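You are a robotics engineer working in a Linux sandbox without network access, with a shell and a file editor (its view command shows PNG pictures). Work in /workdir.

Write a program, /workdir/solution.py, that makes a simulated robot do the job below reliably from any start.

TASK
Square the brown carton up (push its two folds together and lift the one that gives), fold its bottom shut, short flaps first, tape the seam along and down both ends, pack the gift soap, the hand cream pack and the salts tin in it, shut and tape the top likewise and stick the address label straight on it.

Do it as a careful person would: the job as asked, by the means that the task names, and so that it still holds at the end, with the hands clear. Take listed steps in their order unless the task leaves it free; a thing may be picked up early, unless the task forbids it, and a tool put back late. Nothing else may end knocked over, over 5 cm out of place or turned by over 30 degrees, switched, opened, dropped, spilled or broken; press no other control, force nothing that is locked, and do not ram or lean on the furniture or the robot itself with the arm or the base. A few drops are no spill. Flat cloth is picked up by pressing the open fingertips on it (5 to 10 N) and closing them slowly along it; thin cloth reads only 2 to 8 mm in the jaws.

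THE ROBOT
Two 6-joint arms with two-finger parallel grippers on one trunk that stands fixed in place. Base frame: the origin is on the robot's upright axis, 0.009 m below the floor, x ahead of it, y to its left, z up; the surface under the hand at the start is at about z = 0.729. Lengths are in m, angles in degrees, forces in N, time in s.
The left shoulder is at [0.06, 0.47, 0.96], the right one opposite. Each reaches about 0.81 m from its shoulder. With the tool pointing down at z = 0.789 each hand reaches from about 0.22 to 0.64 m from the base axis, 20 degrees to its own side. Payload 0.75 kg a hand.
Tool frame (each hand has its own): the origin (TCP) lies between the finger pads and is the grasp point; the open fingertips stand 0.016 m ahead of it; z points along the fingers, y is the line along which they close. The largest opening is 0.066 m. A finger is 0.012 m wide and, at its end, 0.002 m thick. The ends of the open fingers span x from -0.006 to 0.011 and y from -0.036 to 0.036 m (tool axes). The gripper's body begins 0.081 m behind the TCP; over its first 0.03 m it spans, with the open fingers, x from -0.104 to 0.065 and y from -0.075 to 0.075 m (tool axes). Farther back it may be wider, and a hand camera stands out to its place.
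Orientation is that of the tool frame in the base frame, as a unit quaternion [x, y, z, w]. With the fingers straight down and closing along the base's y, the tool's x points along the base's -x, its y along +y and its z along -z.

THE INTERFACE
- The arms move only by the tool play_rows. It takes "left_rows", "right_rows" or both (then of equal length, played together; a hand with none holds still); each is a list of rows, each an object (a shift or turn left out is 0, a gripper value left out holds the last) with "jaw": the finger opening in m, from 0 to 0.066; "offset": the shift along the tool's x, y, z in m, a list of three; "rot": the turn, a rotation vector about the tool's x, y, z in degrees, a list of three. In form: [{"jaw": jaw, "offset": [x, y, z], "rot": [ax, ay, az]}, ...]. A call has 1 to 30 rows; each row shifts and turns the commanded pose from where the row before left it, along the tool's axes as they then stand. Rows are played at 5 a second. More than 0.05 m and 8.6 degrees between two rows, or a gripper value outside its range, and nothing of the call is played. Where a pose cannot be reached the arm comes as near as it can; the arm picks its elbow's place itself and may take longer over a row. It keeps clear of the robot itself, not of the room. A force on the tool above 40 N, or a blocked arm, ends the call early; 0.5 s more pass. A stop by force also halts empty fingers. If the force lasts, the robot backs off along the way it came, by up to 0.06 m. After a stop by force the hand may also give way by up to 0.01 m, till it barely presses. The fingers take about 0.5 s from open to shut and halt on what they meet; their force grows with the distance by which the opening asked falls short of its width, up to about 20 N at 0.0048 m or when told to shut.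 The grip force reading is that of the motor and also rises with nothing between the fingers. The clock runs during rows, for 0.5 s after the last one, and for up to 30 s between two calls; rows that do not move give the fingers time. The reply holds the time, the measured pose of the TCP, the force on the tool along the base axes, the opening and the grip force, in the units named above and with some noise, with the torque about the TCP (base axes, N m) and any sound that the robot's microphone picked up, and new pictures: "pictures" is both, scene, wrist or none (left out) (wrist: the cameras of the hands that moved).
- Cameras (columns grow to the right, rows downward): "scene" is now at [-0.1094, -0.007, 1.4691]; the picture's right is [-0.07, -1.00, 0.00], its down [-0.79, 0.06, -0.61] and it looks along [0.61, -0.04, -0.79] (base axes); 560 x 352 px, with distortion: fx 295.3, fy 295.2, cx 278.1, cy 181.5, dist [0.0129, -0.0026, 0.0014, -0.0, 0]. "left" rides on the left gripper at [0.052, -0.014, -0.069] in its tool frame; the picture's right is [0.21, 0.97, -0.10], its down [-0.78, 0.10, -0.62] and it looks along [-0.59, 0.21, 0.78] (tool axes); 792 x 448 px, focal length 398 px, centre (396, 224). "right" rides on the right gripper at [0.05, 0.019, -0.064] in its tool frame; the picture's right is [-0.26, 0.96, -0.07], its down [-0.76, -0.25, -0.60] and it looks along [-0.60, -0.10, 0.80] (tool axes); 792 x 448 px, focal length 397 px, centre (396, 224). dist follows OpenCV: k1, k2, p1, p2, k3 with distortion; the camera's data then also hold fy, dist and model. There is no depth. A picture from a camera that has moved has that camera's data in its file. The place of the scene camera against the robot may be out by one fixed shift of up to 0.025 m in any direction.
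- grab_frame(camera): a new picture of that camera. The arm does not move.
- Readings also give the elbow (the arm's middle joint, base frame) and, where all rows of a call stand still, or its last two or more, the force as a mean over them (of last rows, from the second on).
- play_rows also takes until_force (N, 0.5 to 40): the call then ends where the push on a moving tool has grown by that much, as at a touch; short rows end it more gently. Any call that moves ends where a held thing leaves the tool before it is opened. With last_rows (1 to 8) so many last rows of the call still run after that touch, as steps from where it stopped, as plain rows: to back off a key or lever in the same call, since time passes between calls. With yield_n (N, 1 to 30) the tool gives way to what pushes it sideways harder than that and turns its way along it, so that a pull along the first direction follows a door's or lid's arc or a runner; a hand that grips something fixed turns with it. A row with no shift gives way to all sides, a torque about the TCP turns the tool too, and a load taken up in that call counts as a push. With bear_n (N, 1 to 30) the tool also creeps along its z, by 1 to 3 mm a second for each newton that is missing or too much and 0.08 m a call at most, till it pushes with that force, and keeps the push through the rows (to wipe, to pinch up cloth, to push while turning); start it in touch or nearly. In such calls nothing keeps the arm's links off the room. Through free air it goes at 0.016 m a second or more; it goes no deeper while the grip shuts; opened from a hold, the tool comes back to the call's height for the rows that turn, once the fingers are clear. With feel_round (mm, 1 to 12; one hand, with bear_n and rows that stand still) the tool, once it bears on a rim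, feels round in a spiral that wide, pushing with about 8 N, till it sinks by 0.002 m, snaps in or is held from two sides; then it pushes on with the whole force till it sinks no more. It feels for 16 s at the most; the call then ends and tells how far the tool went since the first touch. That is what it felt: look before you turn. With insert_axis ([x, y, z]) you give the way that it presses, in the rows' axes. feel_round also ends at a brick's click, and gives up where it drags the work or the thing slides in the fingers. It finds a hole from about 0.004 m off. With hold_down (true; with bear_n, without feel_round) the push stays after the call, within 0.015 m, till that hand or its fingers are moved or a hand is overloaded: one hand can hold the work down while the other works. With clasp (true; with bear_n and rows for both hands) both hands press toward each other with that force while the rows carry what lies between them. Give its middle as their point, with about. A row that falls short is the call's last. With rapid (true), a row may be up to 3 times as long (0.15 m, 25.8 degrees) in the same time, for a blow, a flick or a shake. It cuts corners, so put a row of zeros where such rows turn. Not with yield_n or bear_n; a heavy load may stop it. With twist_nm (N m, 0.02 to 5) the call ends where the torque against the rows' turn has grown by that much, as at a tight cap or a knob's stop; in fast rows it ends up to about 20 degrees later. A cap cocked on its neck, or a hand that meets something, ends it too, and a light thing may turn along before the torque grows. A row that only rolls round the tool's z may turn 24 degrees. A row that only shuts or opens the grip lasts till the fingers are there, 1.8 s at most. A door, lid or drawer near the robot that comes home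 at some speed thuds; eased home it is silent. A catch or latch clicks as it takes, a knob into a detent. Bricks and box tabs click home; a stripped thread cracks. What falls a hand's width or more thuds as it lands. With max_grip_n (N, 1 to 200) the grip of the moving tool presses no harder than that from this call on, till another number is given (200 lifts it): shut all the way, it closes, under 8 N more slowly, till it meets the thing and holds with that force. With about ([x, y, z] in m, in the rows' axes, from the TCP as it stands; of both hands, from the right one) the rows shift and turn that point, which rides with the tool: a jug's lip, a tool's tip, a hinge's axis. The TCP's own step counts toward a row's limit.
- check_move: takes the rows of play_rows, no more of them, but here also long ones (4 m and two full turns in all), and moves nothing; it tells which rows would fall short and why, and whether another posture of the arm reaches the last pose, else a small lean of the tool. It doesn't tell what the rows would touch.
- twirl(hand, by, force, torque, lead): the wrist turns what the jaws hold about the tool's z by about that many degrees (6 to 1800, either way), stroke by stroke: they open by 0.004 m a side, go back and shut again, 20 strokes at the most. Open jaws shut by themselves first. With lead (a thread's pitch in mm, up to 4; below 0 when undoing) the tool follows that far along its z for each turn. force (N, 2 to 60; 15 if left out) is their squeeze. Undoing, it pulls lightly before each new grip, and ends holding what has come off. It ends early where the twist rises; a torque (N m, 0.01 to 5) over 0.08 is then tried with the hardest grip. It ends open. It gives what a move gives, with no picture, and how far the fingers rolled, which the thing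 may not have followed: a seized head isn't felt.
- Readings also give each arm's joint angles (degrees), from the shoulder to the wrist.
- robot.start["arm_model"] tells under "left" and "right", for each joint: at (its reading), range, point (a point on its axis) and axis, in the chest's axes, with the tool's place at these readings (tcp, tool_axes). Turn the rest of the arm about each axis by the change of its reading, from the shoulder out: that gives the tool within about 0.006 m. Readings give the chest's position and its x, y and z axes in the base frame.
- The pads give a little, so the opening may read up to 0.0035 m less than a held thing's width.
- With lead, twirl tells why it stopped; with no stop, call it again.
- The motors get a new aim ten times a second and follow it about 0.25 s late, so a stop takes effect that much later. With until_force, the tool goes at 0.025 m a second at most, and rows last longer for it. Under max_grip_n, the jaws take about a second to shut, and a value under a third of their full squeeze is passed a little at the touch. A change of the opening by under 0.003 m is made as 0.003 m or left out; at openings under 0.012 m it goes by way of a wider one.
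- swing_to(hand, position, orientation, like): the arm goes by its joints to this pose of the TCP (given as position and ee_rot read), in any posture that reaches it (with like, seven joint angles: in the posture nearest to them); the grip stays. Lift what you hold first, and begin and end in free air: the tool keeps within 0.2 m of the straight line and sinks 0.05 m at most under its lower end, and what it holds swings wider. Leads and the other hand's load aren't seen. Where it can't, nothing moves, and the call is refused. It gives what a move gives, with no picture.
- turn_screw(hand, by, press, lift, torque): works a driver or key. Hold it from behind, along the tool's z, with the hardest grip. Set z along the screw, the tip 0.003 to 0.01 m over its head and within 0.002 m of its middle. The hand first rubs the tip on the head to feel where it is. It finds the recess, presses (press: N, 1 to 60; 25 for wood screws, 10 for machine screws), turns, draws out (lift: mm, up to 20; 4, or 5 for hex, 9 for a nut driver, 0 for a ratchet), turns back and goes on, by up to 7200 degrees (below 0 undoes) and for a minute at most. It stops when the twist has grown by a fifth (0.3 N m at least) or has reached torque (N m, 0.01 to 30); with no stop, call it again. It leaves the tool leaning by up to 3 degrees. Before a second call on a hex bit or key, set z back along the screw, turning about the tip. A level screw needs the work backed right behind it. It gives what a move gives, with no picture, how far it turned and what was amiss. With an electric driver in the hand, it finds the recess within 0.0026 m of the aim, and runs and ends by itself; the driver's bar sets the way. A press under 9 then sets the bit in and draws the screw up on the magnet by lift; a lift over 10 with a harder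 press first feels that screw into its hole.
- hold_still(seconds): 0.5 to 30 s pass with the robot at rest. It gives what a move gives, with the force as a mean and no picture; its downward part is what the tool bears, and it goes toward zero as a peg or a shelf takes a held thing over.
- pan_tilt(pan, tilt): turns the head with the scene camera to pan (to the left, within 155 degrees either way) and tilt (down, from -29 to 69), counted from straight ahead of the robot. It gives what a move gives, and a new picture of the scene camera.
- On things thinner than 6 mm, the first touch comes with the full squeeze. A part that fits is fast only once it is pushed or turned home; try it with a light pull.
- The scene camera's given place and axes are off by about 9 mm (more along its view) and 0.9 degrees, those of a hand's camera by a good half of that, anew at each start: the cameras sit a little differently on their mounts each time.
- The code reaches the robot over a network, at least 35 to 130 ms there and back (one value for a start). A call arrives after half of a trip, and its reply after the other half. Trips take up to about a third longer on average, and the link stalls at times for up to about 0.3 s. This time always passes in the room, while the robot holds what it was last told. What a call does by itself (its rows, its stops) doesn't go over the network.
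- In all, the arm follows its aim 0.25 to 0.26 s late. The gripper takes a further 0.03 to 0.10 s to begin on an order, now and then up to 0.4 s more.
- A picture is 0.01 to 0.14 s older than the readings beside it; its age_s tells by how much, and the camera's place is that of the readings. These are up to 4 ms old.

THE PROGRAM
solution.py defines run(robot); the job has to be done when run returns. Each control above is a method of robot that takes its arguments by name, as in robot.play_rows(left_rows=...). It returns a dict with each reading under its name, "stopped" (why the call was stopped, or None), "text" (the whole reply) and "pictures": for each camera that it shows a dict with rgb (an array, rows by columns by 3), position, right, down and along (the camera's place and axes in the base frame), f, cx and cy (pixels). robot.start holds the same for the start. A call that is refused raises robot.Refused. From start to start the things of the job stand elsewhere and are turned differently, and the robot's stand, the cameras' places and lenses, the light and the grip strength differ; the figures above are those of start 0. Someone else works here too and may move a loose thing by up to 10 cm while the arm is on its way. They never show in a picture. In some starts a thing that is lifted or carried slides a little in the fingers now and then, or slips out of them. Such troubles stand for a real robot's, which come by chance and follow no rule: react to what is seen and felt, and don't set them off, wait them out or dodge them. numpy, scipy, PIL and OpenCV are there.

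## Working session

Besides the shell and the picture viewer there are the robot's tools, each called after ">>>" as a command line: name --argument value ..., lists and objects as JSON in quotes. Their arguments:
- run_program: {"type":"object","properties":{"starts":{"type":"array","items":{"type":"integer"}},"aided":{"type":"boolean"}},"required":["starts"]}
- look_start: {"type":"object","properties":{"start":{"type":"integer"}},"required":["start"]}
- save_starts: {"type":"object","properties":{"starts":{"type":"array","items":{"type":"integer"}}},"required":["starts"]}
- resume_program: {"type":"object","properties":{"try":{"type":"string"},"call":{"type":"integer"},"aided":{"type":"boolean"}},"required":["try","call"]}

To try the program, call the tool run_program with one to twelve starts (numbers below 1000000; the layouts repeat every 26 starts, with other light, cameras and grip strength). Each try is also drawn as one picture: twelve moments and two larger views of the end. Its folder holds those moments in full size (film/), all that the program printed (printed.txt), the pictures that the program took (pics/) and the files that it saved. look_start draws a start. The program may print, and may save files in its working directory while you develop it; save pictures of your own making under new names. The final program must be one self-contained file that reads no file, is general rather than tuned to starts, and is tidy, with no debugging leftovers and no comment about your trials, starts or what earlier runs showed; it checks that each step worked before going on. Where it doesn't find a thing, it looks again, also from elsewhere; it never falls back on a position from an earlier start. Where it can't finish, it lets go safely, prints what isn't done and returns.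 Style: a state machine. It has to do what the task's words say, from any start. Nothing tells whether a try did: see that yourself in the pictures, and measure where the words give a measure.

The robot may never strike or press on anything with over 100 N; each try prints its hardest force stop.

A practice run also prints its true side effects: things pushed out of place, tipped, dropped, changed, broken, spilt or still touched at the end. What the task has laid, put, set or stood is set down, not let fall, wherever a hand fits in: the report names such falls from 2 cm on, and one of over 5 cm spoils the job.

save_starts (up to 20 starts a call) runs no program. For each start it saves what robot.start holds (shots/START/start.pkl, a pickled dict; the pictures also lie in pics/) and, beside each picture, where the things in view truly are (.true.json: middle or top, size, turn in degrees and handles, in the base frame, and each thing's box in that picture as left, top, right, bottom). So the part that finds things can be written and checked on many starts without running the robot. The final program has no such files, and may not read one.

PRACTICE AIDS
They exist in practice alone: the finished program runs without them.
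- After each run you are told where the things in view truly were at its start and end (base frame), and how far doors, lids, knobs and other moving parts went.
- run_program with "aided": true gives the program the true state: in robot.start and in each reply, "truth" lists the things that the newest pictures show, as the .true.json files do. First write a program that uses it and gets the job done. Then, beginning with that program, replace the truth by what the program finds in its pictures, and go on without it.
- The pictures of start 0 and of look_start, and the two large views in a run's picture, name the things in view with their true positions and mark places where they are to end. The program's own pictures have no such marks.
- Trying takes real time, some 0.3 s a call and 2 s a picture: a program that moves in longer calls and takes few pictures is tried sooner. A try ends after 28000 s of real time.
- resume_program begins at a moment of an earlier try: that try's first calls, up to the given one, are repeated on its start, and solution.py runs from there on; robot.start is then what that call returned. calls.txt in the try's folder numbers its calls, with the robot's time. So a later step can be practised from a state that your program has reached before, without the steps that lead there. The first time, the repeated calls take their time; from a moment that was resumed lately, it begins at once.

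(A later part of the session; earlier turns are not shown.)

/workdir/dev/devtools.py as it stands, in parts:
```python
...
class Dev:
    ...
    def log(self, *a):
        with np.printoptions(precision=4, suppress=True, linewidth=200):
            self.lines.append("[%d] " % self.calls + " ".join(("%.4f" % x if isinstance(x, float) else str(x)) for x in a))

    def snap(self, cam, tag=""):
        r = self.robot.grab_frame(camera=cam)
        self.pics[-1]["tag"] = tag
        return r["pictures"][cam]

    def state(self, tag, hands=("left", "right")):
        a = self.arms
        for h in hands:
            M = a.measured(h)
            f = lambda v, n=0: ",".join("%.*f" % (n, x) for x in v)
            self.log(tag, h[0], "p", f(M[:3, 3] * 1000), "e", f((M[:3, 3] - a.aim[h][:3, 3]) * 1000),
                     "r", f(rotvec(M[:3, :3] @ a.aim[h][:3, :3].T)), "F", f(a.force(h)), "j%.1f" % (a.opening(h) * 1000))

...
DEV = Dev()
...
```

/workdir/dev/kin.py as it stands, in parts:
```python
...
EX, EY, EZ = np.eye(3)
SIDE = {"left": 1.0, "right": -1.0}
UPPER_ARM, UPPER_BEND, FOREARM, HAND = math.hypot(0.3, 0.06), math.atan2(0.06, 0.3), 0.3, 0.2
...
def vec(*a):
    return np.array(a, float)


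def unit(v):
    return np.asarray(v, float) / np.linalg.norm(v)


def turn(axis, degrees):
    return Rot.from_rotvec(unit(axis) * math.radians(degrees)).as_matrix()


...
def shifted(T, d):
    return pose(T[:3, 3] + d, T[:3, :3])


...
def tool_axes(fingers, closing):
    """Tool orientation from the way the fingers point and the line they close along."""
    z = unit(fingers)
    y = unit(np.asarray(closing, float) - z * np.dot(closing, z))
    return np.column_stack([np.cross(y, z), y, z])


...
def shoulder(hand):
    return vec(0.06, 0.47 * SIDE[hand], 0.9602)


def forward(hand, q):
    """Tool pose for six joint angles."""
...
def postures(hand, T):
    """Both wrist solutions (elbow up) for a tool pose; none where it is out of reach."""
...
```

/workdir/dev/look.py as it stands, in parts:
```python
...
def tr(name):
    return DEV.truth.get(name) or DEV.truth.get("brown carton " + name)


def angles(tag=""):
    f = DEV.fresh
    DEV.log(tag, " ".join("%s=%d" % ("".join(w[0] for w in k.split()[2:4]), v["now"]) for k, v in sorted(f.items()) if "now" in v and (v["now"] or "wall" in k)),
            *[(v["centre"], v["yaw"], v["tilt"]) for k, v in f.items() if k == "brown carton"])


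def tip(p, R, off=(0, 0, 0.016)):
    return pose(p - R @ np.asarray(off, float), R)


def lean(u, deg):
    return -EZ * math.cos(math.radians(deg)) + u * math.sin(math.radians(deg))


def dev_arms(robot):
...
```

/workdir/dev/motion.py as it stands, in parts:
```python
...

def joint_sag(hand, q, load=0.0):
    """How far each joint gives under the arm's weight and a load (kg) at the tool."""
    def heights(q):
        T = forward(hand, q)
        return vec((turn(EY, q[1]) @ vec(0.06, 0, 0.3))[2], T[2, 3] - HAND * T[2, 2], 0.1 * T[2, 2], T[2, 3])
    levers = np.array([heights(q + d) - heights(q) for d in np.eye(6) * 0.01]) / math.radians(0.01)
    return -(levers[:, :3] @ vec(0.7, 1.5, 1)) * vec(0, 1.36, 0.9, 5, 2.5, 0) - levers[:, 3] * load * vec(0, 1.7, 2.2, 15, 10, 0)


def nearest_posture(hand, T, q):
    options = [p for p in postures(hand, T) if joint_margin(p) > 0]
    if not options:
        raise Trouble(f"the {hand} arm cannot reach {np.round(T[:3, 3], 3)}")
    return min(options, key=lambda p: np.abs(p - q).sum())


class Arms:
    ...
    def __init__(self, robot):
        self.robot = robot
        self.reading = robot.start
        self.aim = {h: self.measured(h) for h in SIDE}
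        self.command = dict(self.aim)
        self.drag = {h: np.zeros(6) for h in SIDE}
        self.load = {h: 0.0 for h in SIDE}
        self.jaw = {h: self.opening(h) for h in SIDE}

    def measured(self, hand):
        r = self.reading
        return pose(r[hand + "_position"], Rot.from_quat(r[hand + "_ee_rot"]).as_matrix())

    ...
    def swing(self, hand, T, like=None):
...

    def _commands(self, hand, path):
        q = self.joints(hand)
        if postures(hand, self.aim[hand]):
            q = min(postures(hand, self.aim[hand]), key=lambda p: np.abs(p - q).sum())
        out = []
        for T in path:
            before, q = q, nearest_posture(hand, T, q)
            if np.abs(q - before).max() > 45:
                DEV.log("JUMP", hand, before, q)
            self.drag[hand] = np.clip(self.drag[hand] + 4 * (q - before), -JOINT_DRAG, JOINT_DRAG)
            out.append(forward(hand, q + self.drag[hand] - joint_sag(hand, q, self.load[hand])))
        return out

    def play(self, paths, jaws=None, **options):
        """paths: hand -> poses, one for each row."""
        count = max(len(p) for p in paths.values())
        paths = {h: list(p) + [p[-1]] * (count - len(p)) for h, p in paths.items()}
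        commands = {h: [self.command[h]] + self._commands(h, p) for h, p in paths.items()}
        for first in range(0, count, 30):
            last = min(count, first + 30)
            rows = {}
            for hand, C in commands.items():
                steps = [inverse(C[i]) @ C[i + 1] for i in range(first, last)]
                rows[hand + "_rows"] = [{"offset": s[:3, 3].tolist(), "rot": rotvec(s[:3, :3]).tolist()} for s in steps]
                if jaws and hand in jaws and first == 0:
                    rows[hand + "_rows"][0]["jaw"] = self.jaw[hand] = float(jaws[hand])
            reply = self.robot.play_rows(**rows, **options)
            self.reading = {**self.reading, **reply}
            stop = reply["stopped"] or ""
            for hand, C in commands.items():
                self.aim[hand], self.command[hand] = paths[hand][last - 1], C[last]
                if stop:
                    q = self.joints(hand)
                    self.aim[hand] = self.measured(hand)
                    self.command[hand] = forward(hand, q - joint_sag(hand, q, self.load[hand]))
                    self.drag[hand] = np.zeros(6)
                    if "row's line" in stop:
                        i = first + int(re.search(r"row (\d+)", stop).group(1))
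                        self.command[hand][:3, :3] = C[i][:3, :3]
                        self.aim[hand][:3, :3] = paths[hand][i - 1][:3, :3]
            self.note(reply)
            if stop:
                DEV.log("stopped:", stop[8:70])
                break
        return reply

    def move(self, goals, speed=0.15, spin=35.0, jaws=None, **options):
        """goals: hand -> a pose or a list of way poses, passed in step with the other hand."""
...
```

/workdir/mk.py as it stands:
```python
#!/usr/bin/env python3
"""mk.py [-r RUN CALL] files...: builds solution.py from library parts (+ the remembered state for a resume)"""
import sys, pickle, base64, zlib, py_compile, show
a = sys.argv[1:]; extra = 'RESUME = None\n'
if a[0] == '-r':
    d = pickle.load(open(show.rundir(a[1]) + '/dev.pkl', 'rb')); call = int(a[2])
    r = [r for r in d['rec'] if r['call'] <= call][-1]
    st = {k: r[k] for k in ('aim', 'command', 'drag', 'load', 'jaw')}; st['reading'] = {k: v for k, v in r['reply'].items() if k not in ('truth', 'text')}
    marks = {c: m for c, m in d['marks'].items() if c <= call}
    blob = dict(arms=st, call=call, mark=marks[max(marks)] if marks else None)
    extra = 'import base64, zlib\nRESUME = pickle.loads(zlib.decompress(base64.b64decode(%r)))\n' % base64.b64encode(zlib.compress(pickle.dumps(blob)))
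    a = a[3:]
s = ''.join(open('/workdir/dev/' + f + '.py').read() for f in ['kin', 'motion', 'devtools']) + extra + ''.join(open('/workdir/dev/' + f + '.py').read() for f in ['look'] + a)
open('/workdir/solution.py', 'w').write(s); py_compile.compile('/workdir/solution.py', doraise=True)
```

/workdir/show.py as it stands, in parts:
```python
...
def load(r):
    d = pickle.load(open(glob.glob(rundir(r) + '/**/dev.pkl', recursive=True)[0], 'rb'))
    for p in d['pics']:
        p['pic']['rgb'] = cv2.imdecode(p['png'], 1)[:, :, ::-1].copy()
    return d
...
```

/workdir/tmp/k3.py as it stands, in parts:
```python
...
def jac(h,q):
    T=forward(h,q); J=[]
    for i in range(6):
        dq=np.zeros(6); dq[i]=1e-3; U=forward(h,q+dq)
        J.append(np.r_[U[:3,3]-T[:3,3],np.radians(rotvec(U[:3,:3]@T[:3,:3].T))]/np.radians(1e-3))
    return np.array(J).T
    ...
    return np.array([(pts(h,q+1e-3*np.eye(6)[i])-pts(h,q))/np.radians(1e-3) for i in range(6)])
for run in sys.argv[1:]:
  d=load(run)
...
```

>>> resume_program --try "runs/011_start19" --call 43 --aided true

```text
start 19: the program ran to its end; ended at 53 s after 12 calls; force stops 1, the hardest at 40 N; side effects: parcel left is still touched; parcel right is still touched; picture: runs/012_start19/film.png
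truly, at the start (base frame, m): brown carton middle [0.35, 0.069, 0.729], turned -87.0 degrees; gift soap middle [0.319, 0.418, 0.749], turned 69.0 degrees; brown carton inside top [0.306, 0.066, 0.806], turned -87.0 degrees; hand cream pack middle [0.413, 0.371, 0.75], turned 53.0 degrees; salts tin middle [0.483, 0.356, 0.754], turned -176.0 degrees; address label middle [0.461, -0.417, 0.811], turned -81.0 degrees; brown carton back wall middle [0.359, -0.081, 0.738], turned to 178.0 degrees (shut 90.0, open 0.0); order tray middle [0.399, 0.384, 0.733], turned -110.0 degrees; brown carton left wall middle [0.348, 0.104, 0.736], turned to 2.0 degrees (shut 90.0, open 0.0); brown carton back bottom flap middle [0.27, -0.086, 0.738], turned to 0.0 degrees (shut 90.0, open 0.0); brown carton back top flap middle [0.448, -0.075, 0.738], turned to 0.0 degrees (shut 90.0, open 0.0); brown carton front bottom flap middle [0.261, 0.064, 0.729], turned to 0.0 degrees (shut 90.0, open 0.0); brown carton front top flap middle [0.439, 0.074, 0.729], turned to 0.0 degrees (shut 90.0, open 0.0); brown carton left bottom flap middle [0.263, 0.099, 0.736], turned to 0.0 degrees (shut 90.0, open 0.0); brown carton left top flap middle [0.433, 0.109, 0.736], turned to 0.0 degrees (shut 90.0, open 0.0); red tape gun middle [0.431, -0.274, 0.764], turned 9.0 degrees
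truly, at the end (base frame, m): brown carton middle [0.361, 0.111, 0.751], turned -86.0 degrees; gift soap middle [0.319, 0.418, 0.749], turned 69.0 degrees; brown carton inside top [0.315, 0.123, 0.826], turned -86.0 degrees; hand cream pack middle [0.413, 0.371, 0.75], turned 53.0 degrees; salts tin middle [0.483, 0.356, 0.754], turned -176.0 degrees; address label middle [0.461, -0.417, 0.811], turned -81.0 degrees; brown carton back wall middle [0.372, -0.034, 0.79], turned to 178.0 degrees (shut 90.0, open 0.0); brown carton back bottom flap middle [0.283, -0.041, 0.79], turned to 0.0 degrees (shut 90.0, open 0.0); brown carton left wall middle [0.358, 0.146, 0.75], turned to 2.0 degrees (shut 90.0, open 0.0); brown carton left bottom flap middle [0.273, 0.14, 0.75], turned to 0.0 degrees (shut 90.0, open 0.0); brown carton left top flap middle [0.442, 0.153, 0.75], turned to 0.0 degrees (shut 90.0, open 0.0); brown carton back top flap middle [0.46, -0.027, 0.79], turned to 0.0 degrees (shut 90.0, open 0.0); brown carton front bottom flap middle [0.272, 0.104, 0.751], turned to 0.0 degrees (shut 90.0, open 0.0); brown carton front top flap middle [0.449, 0.118, 0.751], turned to 0.0 degrees (shut 90.0, open 0.0); order tray middle [0.399, 0.384, 0.733], turned -110.0 degrees; red tape gun middle [0.431, -0.274, 0.764], turned 9.0 degrees
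truly, parts that move: brown carton back wall turns from 90 (shut) to 0 (open) degrees: 178 at the start, 178 to 178 on the way, 178 at the end; brown carton left wall turns from 90 (shut) to 0 (open) degrees: 2 at the start, 2 to 2 on the way, 2 at the end; brown carton back bottom flap turns from 90 (shut) to 0 (open) degrees: 0 at the start, 0 to 0 on the way, 0 at the end; brown carton back top flap turns from 90 (shut) to 0 (open) degrees: 0 at the start, 0 to 0 on the way, 0 at the end; brown carton front bottom flap turns from 90 (shut) to 0 (open) degrees: 0 at the start, 0 to 0 on the way, 0 at the end; brown carton front top flap turns from 90 (shut) to 0 (open) degrees: 0 at the start, 0 to 0 on the way, 0 at the end; brown carton left bottom flap turns from 90 (shut) to 0 (open) degrees: 0 at the start, 0 to 0 on the way, 0 at the end; brown carton left top flap turns from 90 (shut) to 0 (open) degrees: 0 at the start, 0 to 0 on the way, 0 at the end
```

```bash
cd /workdir; ./lg; ./show.py l -s 0.75 -l
```

```text
[44] push r p 330,-78,799 e 10,-13,-2 r 0,0,-2 F -6,-15,6 j66.0
[44] [-0.9  4.1  1.9] bw=178 lw=2 ([0.353, 0.102, 0.754], -87.0, 13)
[45] push r p 332,-77,798 e 14,-16,-2 r 0,0,-3 F -6,-17,8 j66.0
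[45] [-0.7  5.   3. ] bw=178 lw=2 ([0.353, 0.102, 0.754], -87.0, 13)
[46] push r p 334,-77,796 e 17,-20,-3 r -0,0,-3 F -6,-20,8 j66.0
[46] [-0.2  6.2  3.7] bw=178 lw=2 ([0.354, 0.103, 0.754], -86.0, 13)
[47] push r p 336,-76,796 e 21,-23,-3 r -0,-0,-3 F -7,-22,9 j66.0
[47] [0.1 8.2 5.3] bw=178 lw=2 ([0.355, 0.104, 0.754], -86.0, 13)
[48] push r p 338,-75,794 e 25,-26,-5 r -0,-0,-4 F -6,-25,10 j66.0
[48] [-0.3  7.8  5.7] bw=178 lw=2 ([0.356, 0.105, 0.753], -86.0, 13)
[49] push r p 340,-74,792 e 29,-29,-5 r -1,-0,-4 F -6,-29,11 j66.0
[49] [ 0.9 10.5  6.2] bw=178 lw=2 ([0.356, 0.106, 0.753], -86.0, 12)
[50] push r p 342,-74,790 e 32,-33,-7 r -1,-0,-5 F -6,-30,11 j66.0
[50] [ 1.3 10.8  6.9] bw=178 lw=2 ([0.357, 0.107, 0.752], -86.0, 12)
[51] push r p 343,-74,789 e 35,-37,-8 r -1,-0,-5 F -6,-33,13 j66.0
[51] [ 0.6 11.2  8.1] bw=178 lw=2 ([0.358, 0.107, 0.752], -86.0, 12)
[52] push r p 346,-72,789 e 39,-39,-7 r -1,-1,-5 F -8,-36,11 j66.0
[52] [-0.4 12.7  8.4] bw=178 lw=2 ([0.359, 0.109, 0.752], -86.0, 12)
[53] NOTE stops so far 1, the hardest at 40 N
[53] stopped: in row 1 (right hand): the force on the tool passed its limit 
[53] push r p 350,-71,788 e 0,0,0 r 0,0,0 F 5,2,-0 j66.0
[53] [-0.7  0.8  3.1] bw=178 lw=2 ([0.361, 0.111, 0.751], -85.0, 12)
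[53] end l p 352,224,748 e 8,13,1 r -0,0,2 F -1,1,3 j50.2
[53] end r p 350,-71,788 e 0,0,0 r 0,0,0 F 5,2,-0 j66.0
0 54 left ; 1 55 scene ; 
```

View /workdir/tmp/a.png

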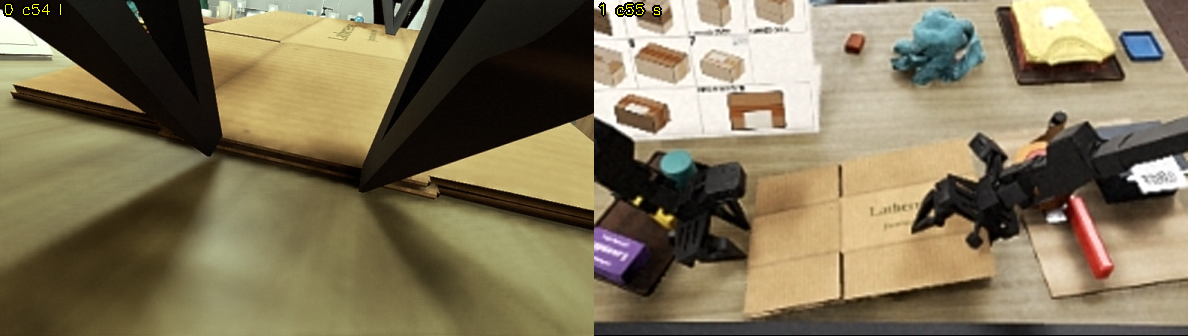

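```bash
cd /workdir; python3 - <<'E'
s=open('tmp/k2.py').read()
a=s.index('for run in sys.argv')
s=s[:a]+'''
for run,c0,c1 in ((12,44,52),(10,20,29)):
  d=load(run)
  for h in SIDE:
    for r in d['rec']:
        if not c0<=r['call']<=c1 or r['call']%2: continue
        rp=r['reply']; q=np.delete(np.array(rp[h+'_joint angles']),2); qa=postures(h,r['command'][h])[0]
        print(run,h[0],r['call'],(q-qa).round(1),(jac(h,q).T@np.r_[rp[h+'_contact_force'],rp[h+'_moment']]).round(2))
'''
open('tmp/k3.py','w').write(s)
E
python3 tmp/k3.py
```

```text
12 l 44 [-0.9  0.2  0.3 -0.7  0.3  0.9] [-0.83  0.05  1.04 -0.19  0.07  0.09]
12 l 46 [-1.1  0.2  0.3 -0.9  0.3  0.8] [-1.58 -0.54  0.88 -0.22 -0.18  0.05]
12 l 48 [-1.5  0.2  0.3 -1.1  0.3  0.6] [-1.91 -1.02  0.98 -0.33 -0.13  0.01]
12 l 50 [-1.9  0.2  0.3 -1.2  0.3  0.5] [-3.19 -1.43  0.76 -0.33 -0.69  0.02]
12 l 52 [-2.3  0.2  0.4 -1.3  0.3  0.3] [-3.26 -1.42  1.6  -0.55 -0.56  0.01]
12 r 44 [-2.1  0.4  1.7  1.3  0.3 -1.8] [-1.44 -0.33  4.18 -0.84  0.63  0.06]
12 r 46 [-3.3  0.3  1.9  1.   0.3 -2.1] [-2.61 -0.88  4.76 -1.24  0.52 -0.17]
12 r 48 [-4.4  0.4  2.1  0.9  0.1 -2.2] [-4.24 -1.07  5.65 -1.41  0.2  -0.19]
12 r 50 [-5.5  0.5  2.4  0.9 -0.1 -2.7] [-5.48 -1.28  6.65 -1.66 -0.08 -0.28]
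12 r 52 [-6.5  0.4  2.6  1.  -0.2 -3.4] [-6.49 -0.13  8.86 -1.86 -0.28 -0.11]
10 l 20 [-0.   0.3  0.3 -0.6  0.2  0.9] [-0.05  0.55  0.38 -0.01 -0.24  0.06]
10 l 22 [-0.3  0.3  0.3 -0.7  0.2  0.9] [-0.02 -0.39  0.59 -0.07  0.18  0.06]
10 l 24 [-0.4  0.3  0.3 -0.8  0.2  0.9] [-0.69 -0.45  0.53 -0.13 -0.19  0.03]
10 l 26 [-0.9  0.2  0.3 -0.9  0.2  0.9] [-1.25 -0.98  0.74 -0.19 -0.16  0.04]
10 l 28 [-1.   0.2  0.3 -1.   0.2  0.8] [-1.74 -1.05  0.44 -0.11 -0.42  0.09]
10 r 20 [-1.   0.3  1.7  2.3 -0.8 -2.8] [-0.02 -0.29  3.22 -0.32  1.77  0.07]
10 r 22 [-1.6 -0.   2.2  2.1 -0.9 -2.3] [-1.08 -0.6   5.05 -0.68  2.14  0.18]
10 r 24 [-2.5 -0.2  2.7  2.  -0.6 -1.8] [-2.09 -1.53  6.77 -1.    3.13  0.36]
10 r 26 [-2.6  1.6  1.3  1.2 -0.3 -2.5] [-3.39  0.67 -1.46 -0.51 -1.52 -0.05]
10 r 28 [-2.7  2.1  1.3  0.4 -0.8 -2.1] [-3.7   2.99 -0.81 -0.56 -2.67 -0.13]
```

```bash
cd /workdir; python3 - <<'E'
s=open('dev/motion.py').read()
a=s.index('def joint_sag'); b=s.index('def nearest_posture')
s=s[:a].rstrip()+'''
JOINT_GIVE = vec(0.75, 0.2, 0.25, 1.5, 0.7, 5.0)


def jacobian(hand, q):
    """Tool speed and spin for each joint's turn (per radian)."""
    s = -SIDE[hand]
    waist = turn(EZ, s * q[0])
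    fore = waist @ turn(EY, q[1] + q[2])
    T = forward(hand, q)
    elbow = shoulder(hand) + waist @ turn(EY, q[1]) @ vec(0.06, 0, 0.3)
    wrist = T[:3, 3] - HAND * T[:3, 2]
    axes = np.array([s * EZ, waist[:, 1], waist[:, 1], s * fore[:, 2], (fore @ turn(EZ, s * q[3]))[:, 1], T[:3, 2]])
    arms = T[:3, 3] - np.array([shoulder(hand), shoulder(hand), elbow, wrist, wrist, wrist])
    return np.vstack([np.cross(axes, arms).T, axes.T])


def joint_sag(hand, q, push):
    """How far each joint gives under the arm's weight and the tool's push (force and torque)."""
    def heights(q):
        T = forward(hand, q)
        return vec((turn(EY, q[1]) @ vec(0.06, 0, 0.3))[2], T[2, 3] - HAND * T[2, 2], 0.1 * T[2, 2])
    levers = np.array([heights(q + d) - heights(q) for d in np.eye(6) * 0.01]) / math.radians(0.01)
    return -(levers @ vec(0.7, 1.5, 1)) * vec(0, 1.36, 0.9, 5, 2.5, 0) - JOINT_GIVE * (push @ jacobian(hand, q))


'''+s[b:]
s=s.replace('self.load = {h: 0.0 for h in SIDE}','self.load = {h: np.zeros(6) for h in SIDE}')
s=s.replace('def _commands(self, hand, path):','def _commands(self, hand, path, push):')
s=s.replace('''        for T in path:
            before, q''','''        pushes = np.linspace(self.load[hand], self.load[hand] if push is None else np.r_[push, np.zeros(3)][:6], len(path) + 1)
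        for T, self.load[hand] in zip(path, pushes[1:]):
            before, q''')
s=s.replace('def play(self, paths, jaws=None, **options):','def play(self, paths, jaws=None, push=None, **options):')
s=s.replace('self._commands(h, p) for','self._commands(h, p, (push or {}).get(h)) for')
s=s.replace('''                    self.command[hand] = forward(hand, q - joint_sag(hand, q, self.load[hand]))
                    self.drag[hand] = np.zeros(6)
''','''                    self.drag[hand], self.load[hand] = np.zeros(6), np.zeros(6)
                    self.command[hand] = forward(hand, q - joint_sag(hand, q, self.load[hand]))
''')
s=s.replace('''                        self.command[hand][:3, :3] = C[i][:3, :3]
''','''                        d = C[i][:3, 3] - C[i - 1][:3, 3]
                        t = (self.command[hand][:3, 3] - C[i][:3, 3]) @ d / max(d @ d, 1e-12)
                        self.command[hand] = shifted(C[i], t * d)
''')
open('dev/motion.py','w').write(s)
E
cat > dev/x.py <<'E'


def experiment(robot):
    A = dev_arms(robot)
    p = robot.pan_tilt(pan=0, tilt=50)["pictures"]["scene"]
    z0 = tr("order tray")["foot_top_z"][0]
    def frame():
        Pr = np.array(tr("back wall")["pivot"]); Pm = np.array(tr("left wall")["pivot"])
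        u = unit((Pm - Pr) * [1, 1, 0]); Pr[2] = z0
        return Pr, Pr + 0.37 * u, u
    Pr, Pl, u = frame()
    D0 = tip(Pr + 0.10 * u + 0.03 * EZ, tool_axes(-EZ, u))
    A.swing("right", shifted(D0, 0.05 * EZ))
    A.move({"right": shifted(D0, -0.017 * EZ)}, speed=0.08)
    A.move({"right": A.aim["right"]}, push={"right": -6 * EZ}); DEV.state("press", ["right"])
    A.move({"right": shifted(A.aim["right"], 0.015 * u)}, speed=0.03)
    A.move({"right": shifted(A.aim["right"], 0.05 * EZ)}, push={"right": 0 * EZ})
    def at(h, out, up):
        Pr, Pl, u = frame(); s = SIDE[h]
        return tip((Pl if s > 0 else Pr) + s * out * u + up * EZ, tool_axes(lean(-s * u, 25), u), (0, s * 0.033, 0.016))
    dz = {}
    for h in SIDE:
        A.swing(h, at(h, 0.008, 0.06)); A.move({h: at(h, 0.008, 0.012)})
        A.move({h: at(h, 0.008, -0.003)}, speed=0.02); DEV.state("table", [h])
        dz[h] = A.measured(h)[2, 3] - at(h, 0, 0)[2, 3]
    DEV.log(dz)
    for hl, hr in ((0.003, 0.008), (0.002, 0.010), (0.0045, 0.007)):
        H = {"left": hl + dz["left"], "right": hr + dz["right"]}
        A.move({h: [at(h, 0.008, H[h]), at(h, 0.0, H[h])] for h in SIDE}, speed=0.02); DEV.state("at")
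        for F in (8, 16, 22, 26):
            r = A.play({h: [A.aim[h]] * 5 for h in SIDE}, push={h: -SIDE[h] * F * u for h in SIDE}); angles("F%d" % F)
            if r["stopped"] or tr("left wall")["now"] > 5: break
        DEV.state("end")
        DEV.snap("left"); DEV.snap("right")
        if r["stopped"] or tr("left wall")["now"] > 5: break
        A.play({h: [A.aim[h]] * 5 for h in SIDE}, push={h: 0 * u for h in SIDE})
        A.move({h: at(h, 0.008, 0.012) for h in SIDE})
E
./mk.py x
```

```text
(no output)
```

>>> run_program --starts '[19]' --aided true

```text
start 19: the program ran to its end; ended at 48 s after 39 calls; force stops 0; side effects: none; picture: runs/013_start19/film.png
truly, at the start (base frame, m): brown carton middle [0.35, 0.069, 0.729], turned -87.0 degrees; gift soap middle [0.319, 0.418, 0.749], turned 69.0 degrees; brown carton inside top [0.306, 0.066, 0.806], turned -87.0 degrees; hand cream pack middle [0.413, 0.371, 0.75], turned 53.0 degrees; salts tin middle [0.483, 0.356, 0.754], turned -176.0 degrees; address label middle [0.461, -0.417, 0.811], turned -81.0 degrees; brown carton back wall middle [0.359, -0.081, 0.738], turned to 178.0 degrees (shut 90.0, open 0.0); order tray middle [0.399, 0.384, 0.733], turned -110.0 degrees; brown carton left wall middle [0.348, 0.104, 0.736], turned to 2.0 degrees (shut 90.0, open 0.0); brown carton back bottom flap middle [0.27, -0.086, 0.738], turned to 0.0 degrees (shut 90.0, open 0.0); brown carton back top flap middle [0.448, -0.075, 0.738], turned to 0.0 degrees (shut 90.0, open 0.0); brown carton front bottom flap middle [0.261, 0.064, 0.729], turned to 0.0 degrees (shut 90.0, open 0.0); brown carton front top flap middle [0.439, 0.074, 0.729], turned to 0.0 degrees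 (shut 90.0, open 0.0); brown carton left bottom flap middle [0.263, 0.099, 0.736], turned to 0.0 degrees (shut 90.0, open 0.0); brown carton left top flap middle [0.433, 0.109, 0.736], turned to 0.0 degrees (shut 90.0, open 0.0); red tape gun middle [0.431, -0.274, 0.764], turned 9.0 degrees
truly, at the end (base frame, m): brown carton middle [0.36, 0.075, 0.729], turned -88.0 degrees; gift soap middle [0.319, 0.418, 0.749], turned 69.0 degrees; brown carton inside top [0.315, 0.074, 0.806], turned -88.0 degrees; hand cream pack middle [0.413, 0.371, 0.75], turned 53.0 degrees; address label middle [0.461, -0.417, 0.811], turned -81.0 degrees; brown carton left wall middle [0.358, 0.11, 0.736], turned to 2.0 degrees (shut 90.0, open 0.0); brown carton back wall middle [0.366, -0.074, 0.738], turned to 178.0 degrees (shut 90.0, open 0.0); brown carton left bottom flap middle [0.274, 0.107, 0.736], turned to -0.0 degrees (shut 90.0, open 0.0); brown carton left top flap middle [0.443, 0.114, 0.736], turned to 0.0 degrees (shut 90.0, open 0.0); brown carton back bottom flap middle [0.277, -0.078, 0.738], turned to 0.0 degrees (shut 90.0, open 0.0); brown carton back top flap middle [0.455, -0.071, 0.738], turned to 0.0 degrees (shut 90.0, open 0.0); brown carton front bottom flap middle [0.271, 0.072, 0.729], turned to 0.3 degrees (shut 90.0, open 0.0); red tape gun middle [0.431, -0.274, 0.764], turned 9.0 degrees; brown carton front top flap middle [0.449, 0.079, 0.729], turned to 0.1 degrees (shut 90.0, open 0.0); tape board middle [0.445, -0.348, 0.731], turned -81.0 degrees; order tray middle [0.399, 0.384, 0.733], turned -110.0 degrees
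truly, parts that move: brown carton back wall turns from 90 (shut) to 0 (open) degrees: 178 at the start, 177.5 to 178 on the way, 178 at the end; brown carton left wall turns from 90 (shut) to 0 (open) degrees: 2 at the start, 2 to 2.5 on the way, 2 at the end; brown carton back bottom flap turns from 90 (shut) to 0 (open) degrees: 0 at the start, 0 to 0 on the way, 0 at the end; brown carton back top flap turns from 90 (shut) to 0 (open) degrees: 0 at the start, 0 to 0 on the way, 0 at the end; brown carton front bottom flap turns from 90 (shut) to 0 (open) degrees: 0 at the start, 0 to 0.4 on the way, 0.3 at the end; brown carton front top flap turns from 90 (shut) to 0 (open) degrees: 0 at the start, 0 to 0.1 on the way, 0.1 at the end; brown carton left bottom flap turns from 90 (shut) to 0 (open) degrees: 0 at the start, 0 to 0 on the way, -0 at the end; brown carton left top flap turns from 90 (shut) to 0 (open) degrees: 0 at the start, 0 to 0 on the way, 0 at the end
```

```bash
cd /workdir; ./lg; ./show.py l 4 5 6 7 -s 0.75 -l
```

```text
[4] press r p 360,-91,756 e -0,-1,-0 r 0,-0,-0 F -1,-1,10 j65.8
[9] table l p 350,175,757 e -0,2,4 r -0,0,0 F -13,12,20 j66.0
[12] table r p 365,-167,758 e -1,-1,6 r 0,1,-1 F -14,-14,23 j66.0
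[12] {'left': np.float64(0.001152672769970553), 'right': np.float64(0.002852672769970477)}
[13] at l p 349,167,761 e -1,1,1 r 0,-0,-0 F -7,4,4 j66.0
[13] at r p 362,-159,764 e -3,-1,-2 r -0,0,-0 F -6,-4,1 j66.0
[14] F8 bw=178 lw=2 ([0.355, 0.081, 0.729], -88.0, 0)
[15] F16 bw=177 lw=2 ([0.356, 0.081, 0.729], -88.0, 0)
[16] F22 bw=177 fb=0 lw=2 ([0.357, 0.081, 0.729], -88.0, 0)
[17] F26 bw=177 fb=0 lw=2 ([0.357, 0.081, 0.729], -88.0, 0)
[17] end l p 352,165,761 e 1,-0,1 r -0,-0,0 F -11,33,6 j66.0
[17] end r p 365,-157,767 e 0,1,1 r 0,1,-1 F -4,-32,6 j66.0
[22] at l p 348,160,758 e -1,-0,-0 r 0,0,-0 F -7,5,4 j66.0
[22] at r p 364,-165,768 e -2,-2,0 r 0,0,-0 F -7,-6,4 j66.0
[23] F8 bw=178 fb=0 lw=2 ([0.354, 0.075, 0.729], -87.0, 0)
[24] F16 bw=177 fb=0 lw=2 ([0.354, 0.076, 0.729], -87.0, 0)
[25] F22 bw=177 fb=0 lw=2 ([0.355, 0.076, 0.729], -87.0, 0)
[26] F26 bw=177 fb=0 ft=0 lw=2 ([0.356, 0.076, 0.729], -87.0, 0)
[26] end l p 351,160,759 e 2,-0,1 r -0,-0,0 F -7,33,6 j66.0
[26] end r p 368,-162,770 e 1,0,1 r 1,1,-2 F -6,-35,6 j66.0
[31] at l p 351,164,762 e -0,1,1 r 0,-0,0 F -7,5,5 j66.0
[31] at r p 370,-162,766 e 1,-1,0 r -0,-0,-0 F -9,-6,4 j66.0
[32] F8 bw=178 fb=0 ft=0 lw=2 ([0.356, 0.078, 0.729], -87.0, 0)
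[33] F16 bw=178 fb=0 ft=0 lw=2 ([0.357, 0.077, 0.729], -87.0, 0)
[34] F22 bw=177 fb=0 ft=0 lw=2 ([0.357, 0.077, 0.729], -87.0, 0)
[35] F26 bw=177 fb=0 ft=0 lw=2 ([0.358, 0.077, 0.729], -87.0, 0)
[35] end l p 353,161,762 e 2,-1,1 r -0,-0,-0 F -6,31,7 j66.0
[35] end r p 372,-161,766 e 3,-0,1 r 1,0,-2 F -10,-35,6 j66.0
0 0 scene ; 1 0 right ; 2 0 left ; 3 1 scene ; 4 18 left ; 5 19 right ; 6 27 left ; 7 28 right ; 8 36 left ; 9 37 right ; 
```

View /workdir/tmp/a.png

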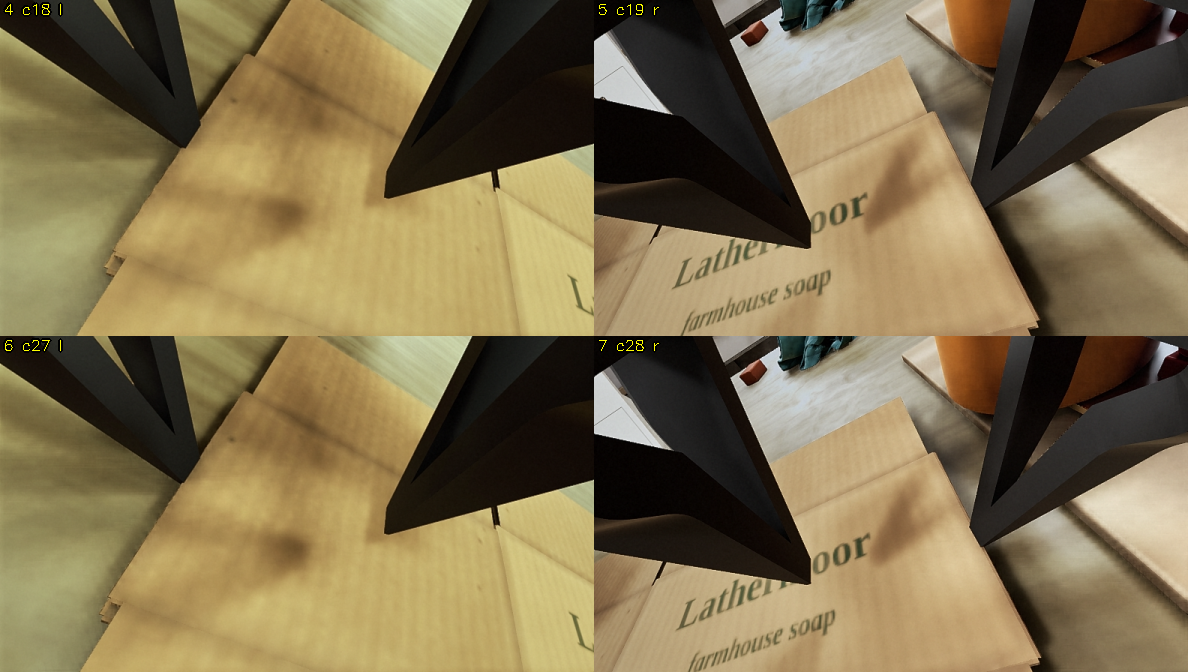

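```bash
cd /workdir; sed -i 's/"%s=%d" % ("".join/"%s=%.1f" % ("".join/' dev/look.py; cat > dev/x.py <<'E'


def experiment(robot):
    A = dev_arms(robot)
    u = turn(EZ, 2) @ EY
    T0 = A.aim["right"]
    for a in (3, 4, 6, 8, 11, 15, 20):
        d = 0.15 * (u * (1 - math.cos(math.radians(a))) + EZ * (math.sin(math.radians(a)) - 0.035))
        r = A.move({"right": shifted(T0, d)}, speed=0.02); DEV.state("lift%d" % a); angles()
        if r["stopped"]: break
    DEV.snap("scene"); angles()
E
./mk.py -r 13 17 x
```

```text
(no output)
```

>>> resume_program --try "runs/013_start19" --call 17 --aided true

```text
start 19: the program ran to its end; ended at 31 s after 8 calls; force stops 0; side effects: parcel right is still touched; parcel back is still touched; parcel left is still touched; picture: runs/014_start19/film.png
truly, at the start (base frame, m): brown carton middle [0.35, 0.069, 0.729], turned -87.0 degrees; gift soap middle [0.319, 0.418, 0.749], turned 69.0 degrees; brown carton inside top [0.306, 0.066, 0.806], turned -87.0 degrees; hand cream pack middle [0.413, 0.371, 0.75], turned 53.0 degrees; salts tin middle [0.483, 0.356, 0.754], turned -176.0 degrees; address label middle [0.461, -0.417, 0.811], turned -81.0 degrees; brown carton back wall middle [0.359, -0.081, 0.738], turned to 178.0 degrees (shut 90.0, open 0.0); order tray middle [0.399, 0.384, 0.733], turned -110.0 degrees; brown carton left wall middle [0.348, 0.104, 0.736], turned to 2.0 degrees (shut 90.0, open 0.0); brown carton back bottom flap middle [0.27, -0.086, 0.738], turned to 0.0 degrees (shut 90.0, open 0.0); brown carton back top flap middle [0.448, -0.075, 0.738], turned to 0.0 degrees (shut 90.0, open 0.0); brown carton front bottom flap middle [0.261, 0.064, 0.729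], turned to 0.0 degrees (shut 90.0, open 0.0); brown carton front top flap middle [0.439, 0.074, 0.729], turned to 0.0 degrees (shut 90.0, open 0.0); brown carton left bottom flap middle [0.263, 0.099, 0.736], turned to 0.0 degrees (shut 90.0, open 0.0); brown carton left top flap middle [0.433, 0.109, 0.736], turned to 0.0 degrees (shut 90.0, open 0.0); red tape gun middle [0.431, -0.274, 0.764], turned 9.0 degrees
truly, at the end (base frame, m): brown carton middle [0.358, 0.081, 0.729], turned -87.0 degrees; gift soap middle [0.319, 0.418, 0.749], turned 69.0 degrees; brown carton inside top [0.314, 0.079, 0.806], turned -87.0 degrees; hand cream pack middle [0.413, 0.371, 0.75], turned 53.0 degrees; salts tin middle [0.483, 0.356, 0.754], turned -176.0 degrees; address label middle [0.461, -0.417, 0.811], turned -81.0 degrees; brown carton left wall middle [0.356, 0.122, 0.761], turned to 22.4 degrees (shut 90.0, open 0.0); brown carton right wall middle [0.367, -0.099, 0.758], turned to 22.4 degrees (shut 90.0, open 0.0); brown carton back wall middle [0.365, -0.058, 0.79], turned to 157.7 degrees (shut 90.0, open 0.0); brown carton left bottom flap middle [0.271, 0.118, 0.761], turned to 0.0 degrees (shut 90.0, open 0.0); brown carton left top flap middle [0.441, 0.127, 0.761], turned to 0.0 degrees (shut 90.0, open 0.0); brown carton right bottom flap middle [0.282, -0.103, 0.758], turned to 0.1 degrees (shut 90.0, open 0.0); brown carton right top flap middle [0.452, -0.095, 0.758], turned to 0.0 degrees (shut 90.0, open 0.0); brown carton back bottom flap middle [0.276, -0.062, 0.79], turned to 0.0 degrees (shut 90.0, open 0.0); brown carton front bottom flap middle [0.269, 0.076, 0.729], turned to 0.2 degrees (shut 90.0, open 0.0); brown carton front top flap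 middle [0.447, 0.085, 0.729], turned to 0.0 degrees (shut 90.0, open 0.0)
truly, parts that move: brown carton back wall turns from 90 (shut) to 0 (open) degrees: 178 at the start, 157.7 to 178 on the way, 157.7 at the end; brown carton left wall turns from 90 (shut) to 0 (open) degrees: 2 at the start, 2 to 22.4 on the way, 22.4 at the end; brown carton back bottom flap turns from 90 (shut) to 0 (open) degrees: 0 at the start, 0 to 0 on the way, 0 at the end; brown carton back top flap turns from 90 (shut) to 0 (open) degrees: 0 at the start, 0 to 0 on the way, 0 at the end; brown carton front bottom flap turns from 90 (shut) to 0 (open) degrees: 0 at the start, 0 to 0.2 on the way, 0.2 at the end; brown carton front top flap turns from 90 (shut) to 0 (open) degrees: 0 at the start, 0 to 0 on the way, 0 at the end; brown carton left bottom flap turns from 90 (shut) to 0 (open) degrees: 0 at the start, 0 to 0 on the way, 0 at the end; brown carton left top flap turns from 90 (shut) to 0 (open) degrees: 0 at the start, 0 to 0 on the way, 0 at the end
```

```bash
cd /workdir; ./lg
```

```text
[18] lift3 l p 352,165,760 e 2,-0,1 r -0,-0,0 F -10,34,5 j66.0
[18] lift3 r p 365,-157,767 e -0,1,-2 r 1,1,-1 F 3,-25,-9 j66.0
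[18]  bw=177.5 fb=0.2 lw=2.5 ([0.357, 0.081, 0.729], -88.0, 0)
[19] lift4 l p 352,165,760 e 2,-0,1 r -0,-0,0 F -11,34,6 j66.0
[19] lift4 r p 365,-157,768 e -0,1,-4 r 1,1,-2 F 9,-23,-12 j66.0
[19]  bw=177.4 fb=0.2 lw=2.6 ([0.357, 0.081, 0.729], -88.0, 0)
[20] lift6 l p 352,165,760 e 2,-0,1 r -0,-0,0 F -10,34,5 j66.0
[20] lift6 r p 365,-157,773 e -0,0,-4 r 1,1,-2 F 4,-23,-11 j66.0
[20]  bw=175.4 fb=0.2 lw=4.6 ([0.357, 0.081, 0.729], -88.0, 0)
[21] lift8 l p 352,165,760 e 2,-0,1 r -0,-0,0 F -10,31,6 j66.0
[21] lift8 r p 365,-156,780 e 0,0,-2 r 1,1,-2 F 1,-27,-10 j66.0
[21]  bw=172.9 fb=0.2 lw=7.1 ([0.357, 0.081, 0.729], -88.0, 0)
[22] lift11 l p 352,165,760 e 2,-0,1 r -0,-0,0 F -9,31,5 j66.0
[22] lift11 r p 365,-155,788 e 0,0,-2 r 1,1,-2 F 0,-26,-8 j66.0
[22]  bw=169.5 fb=0.2 lw=10.5 ([0.357, 0.081, 0.729], -88.0, 0)
[23] lift15 l p 352,165,760 e 2,-0,1 r -0,0,1 F -10,32,5 j66.0
[23] lift15 r p 366,-152,801 e 1,1,1 r 1,1,-2 F -1,-28,-5 j66.0
[23]  bw=164.5 fb=0.2 lw=15.5 ([0.357, 0.081, 0.729], -88.0, 0)
[24] lift20 l p 352,165,760 e 2,-0,0 r -0,0,1 F -11,31,6 j66.0
[24] lift20 r p 368,-147,818 e 3,2,6 r 1,1,-2 F -2,-27,-1 j66.0
[24]  bw=157.7 fb=0.2 lw=22.4 ([0.358, 0.081, 0.729], -87.0, 0)
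[25]  bw=157.7 fb=0.2 lw=22.4 rb=0.1 ([0.358, 0.081, 0.729], -87.0, 0)
```

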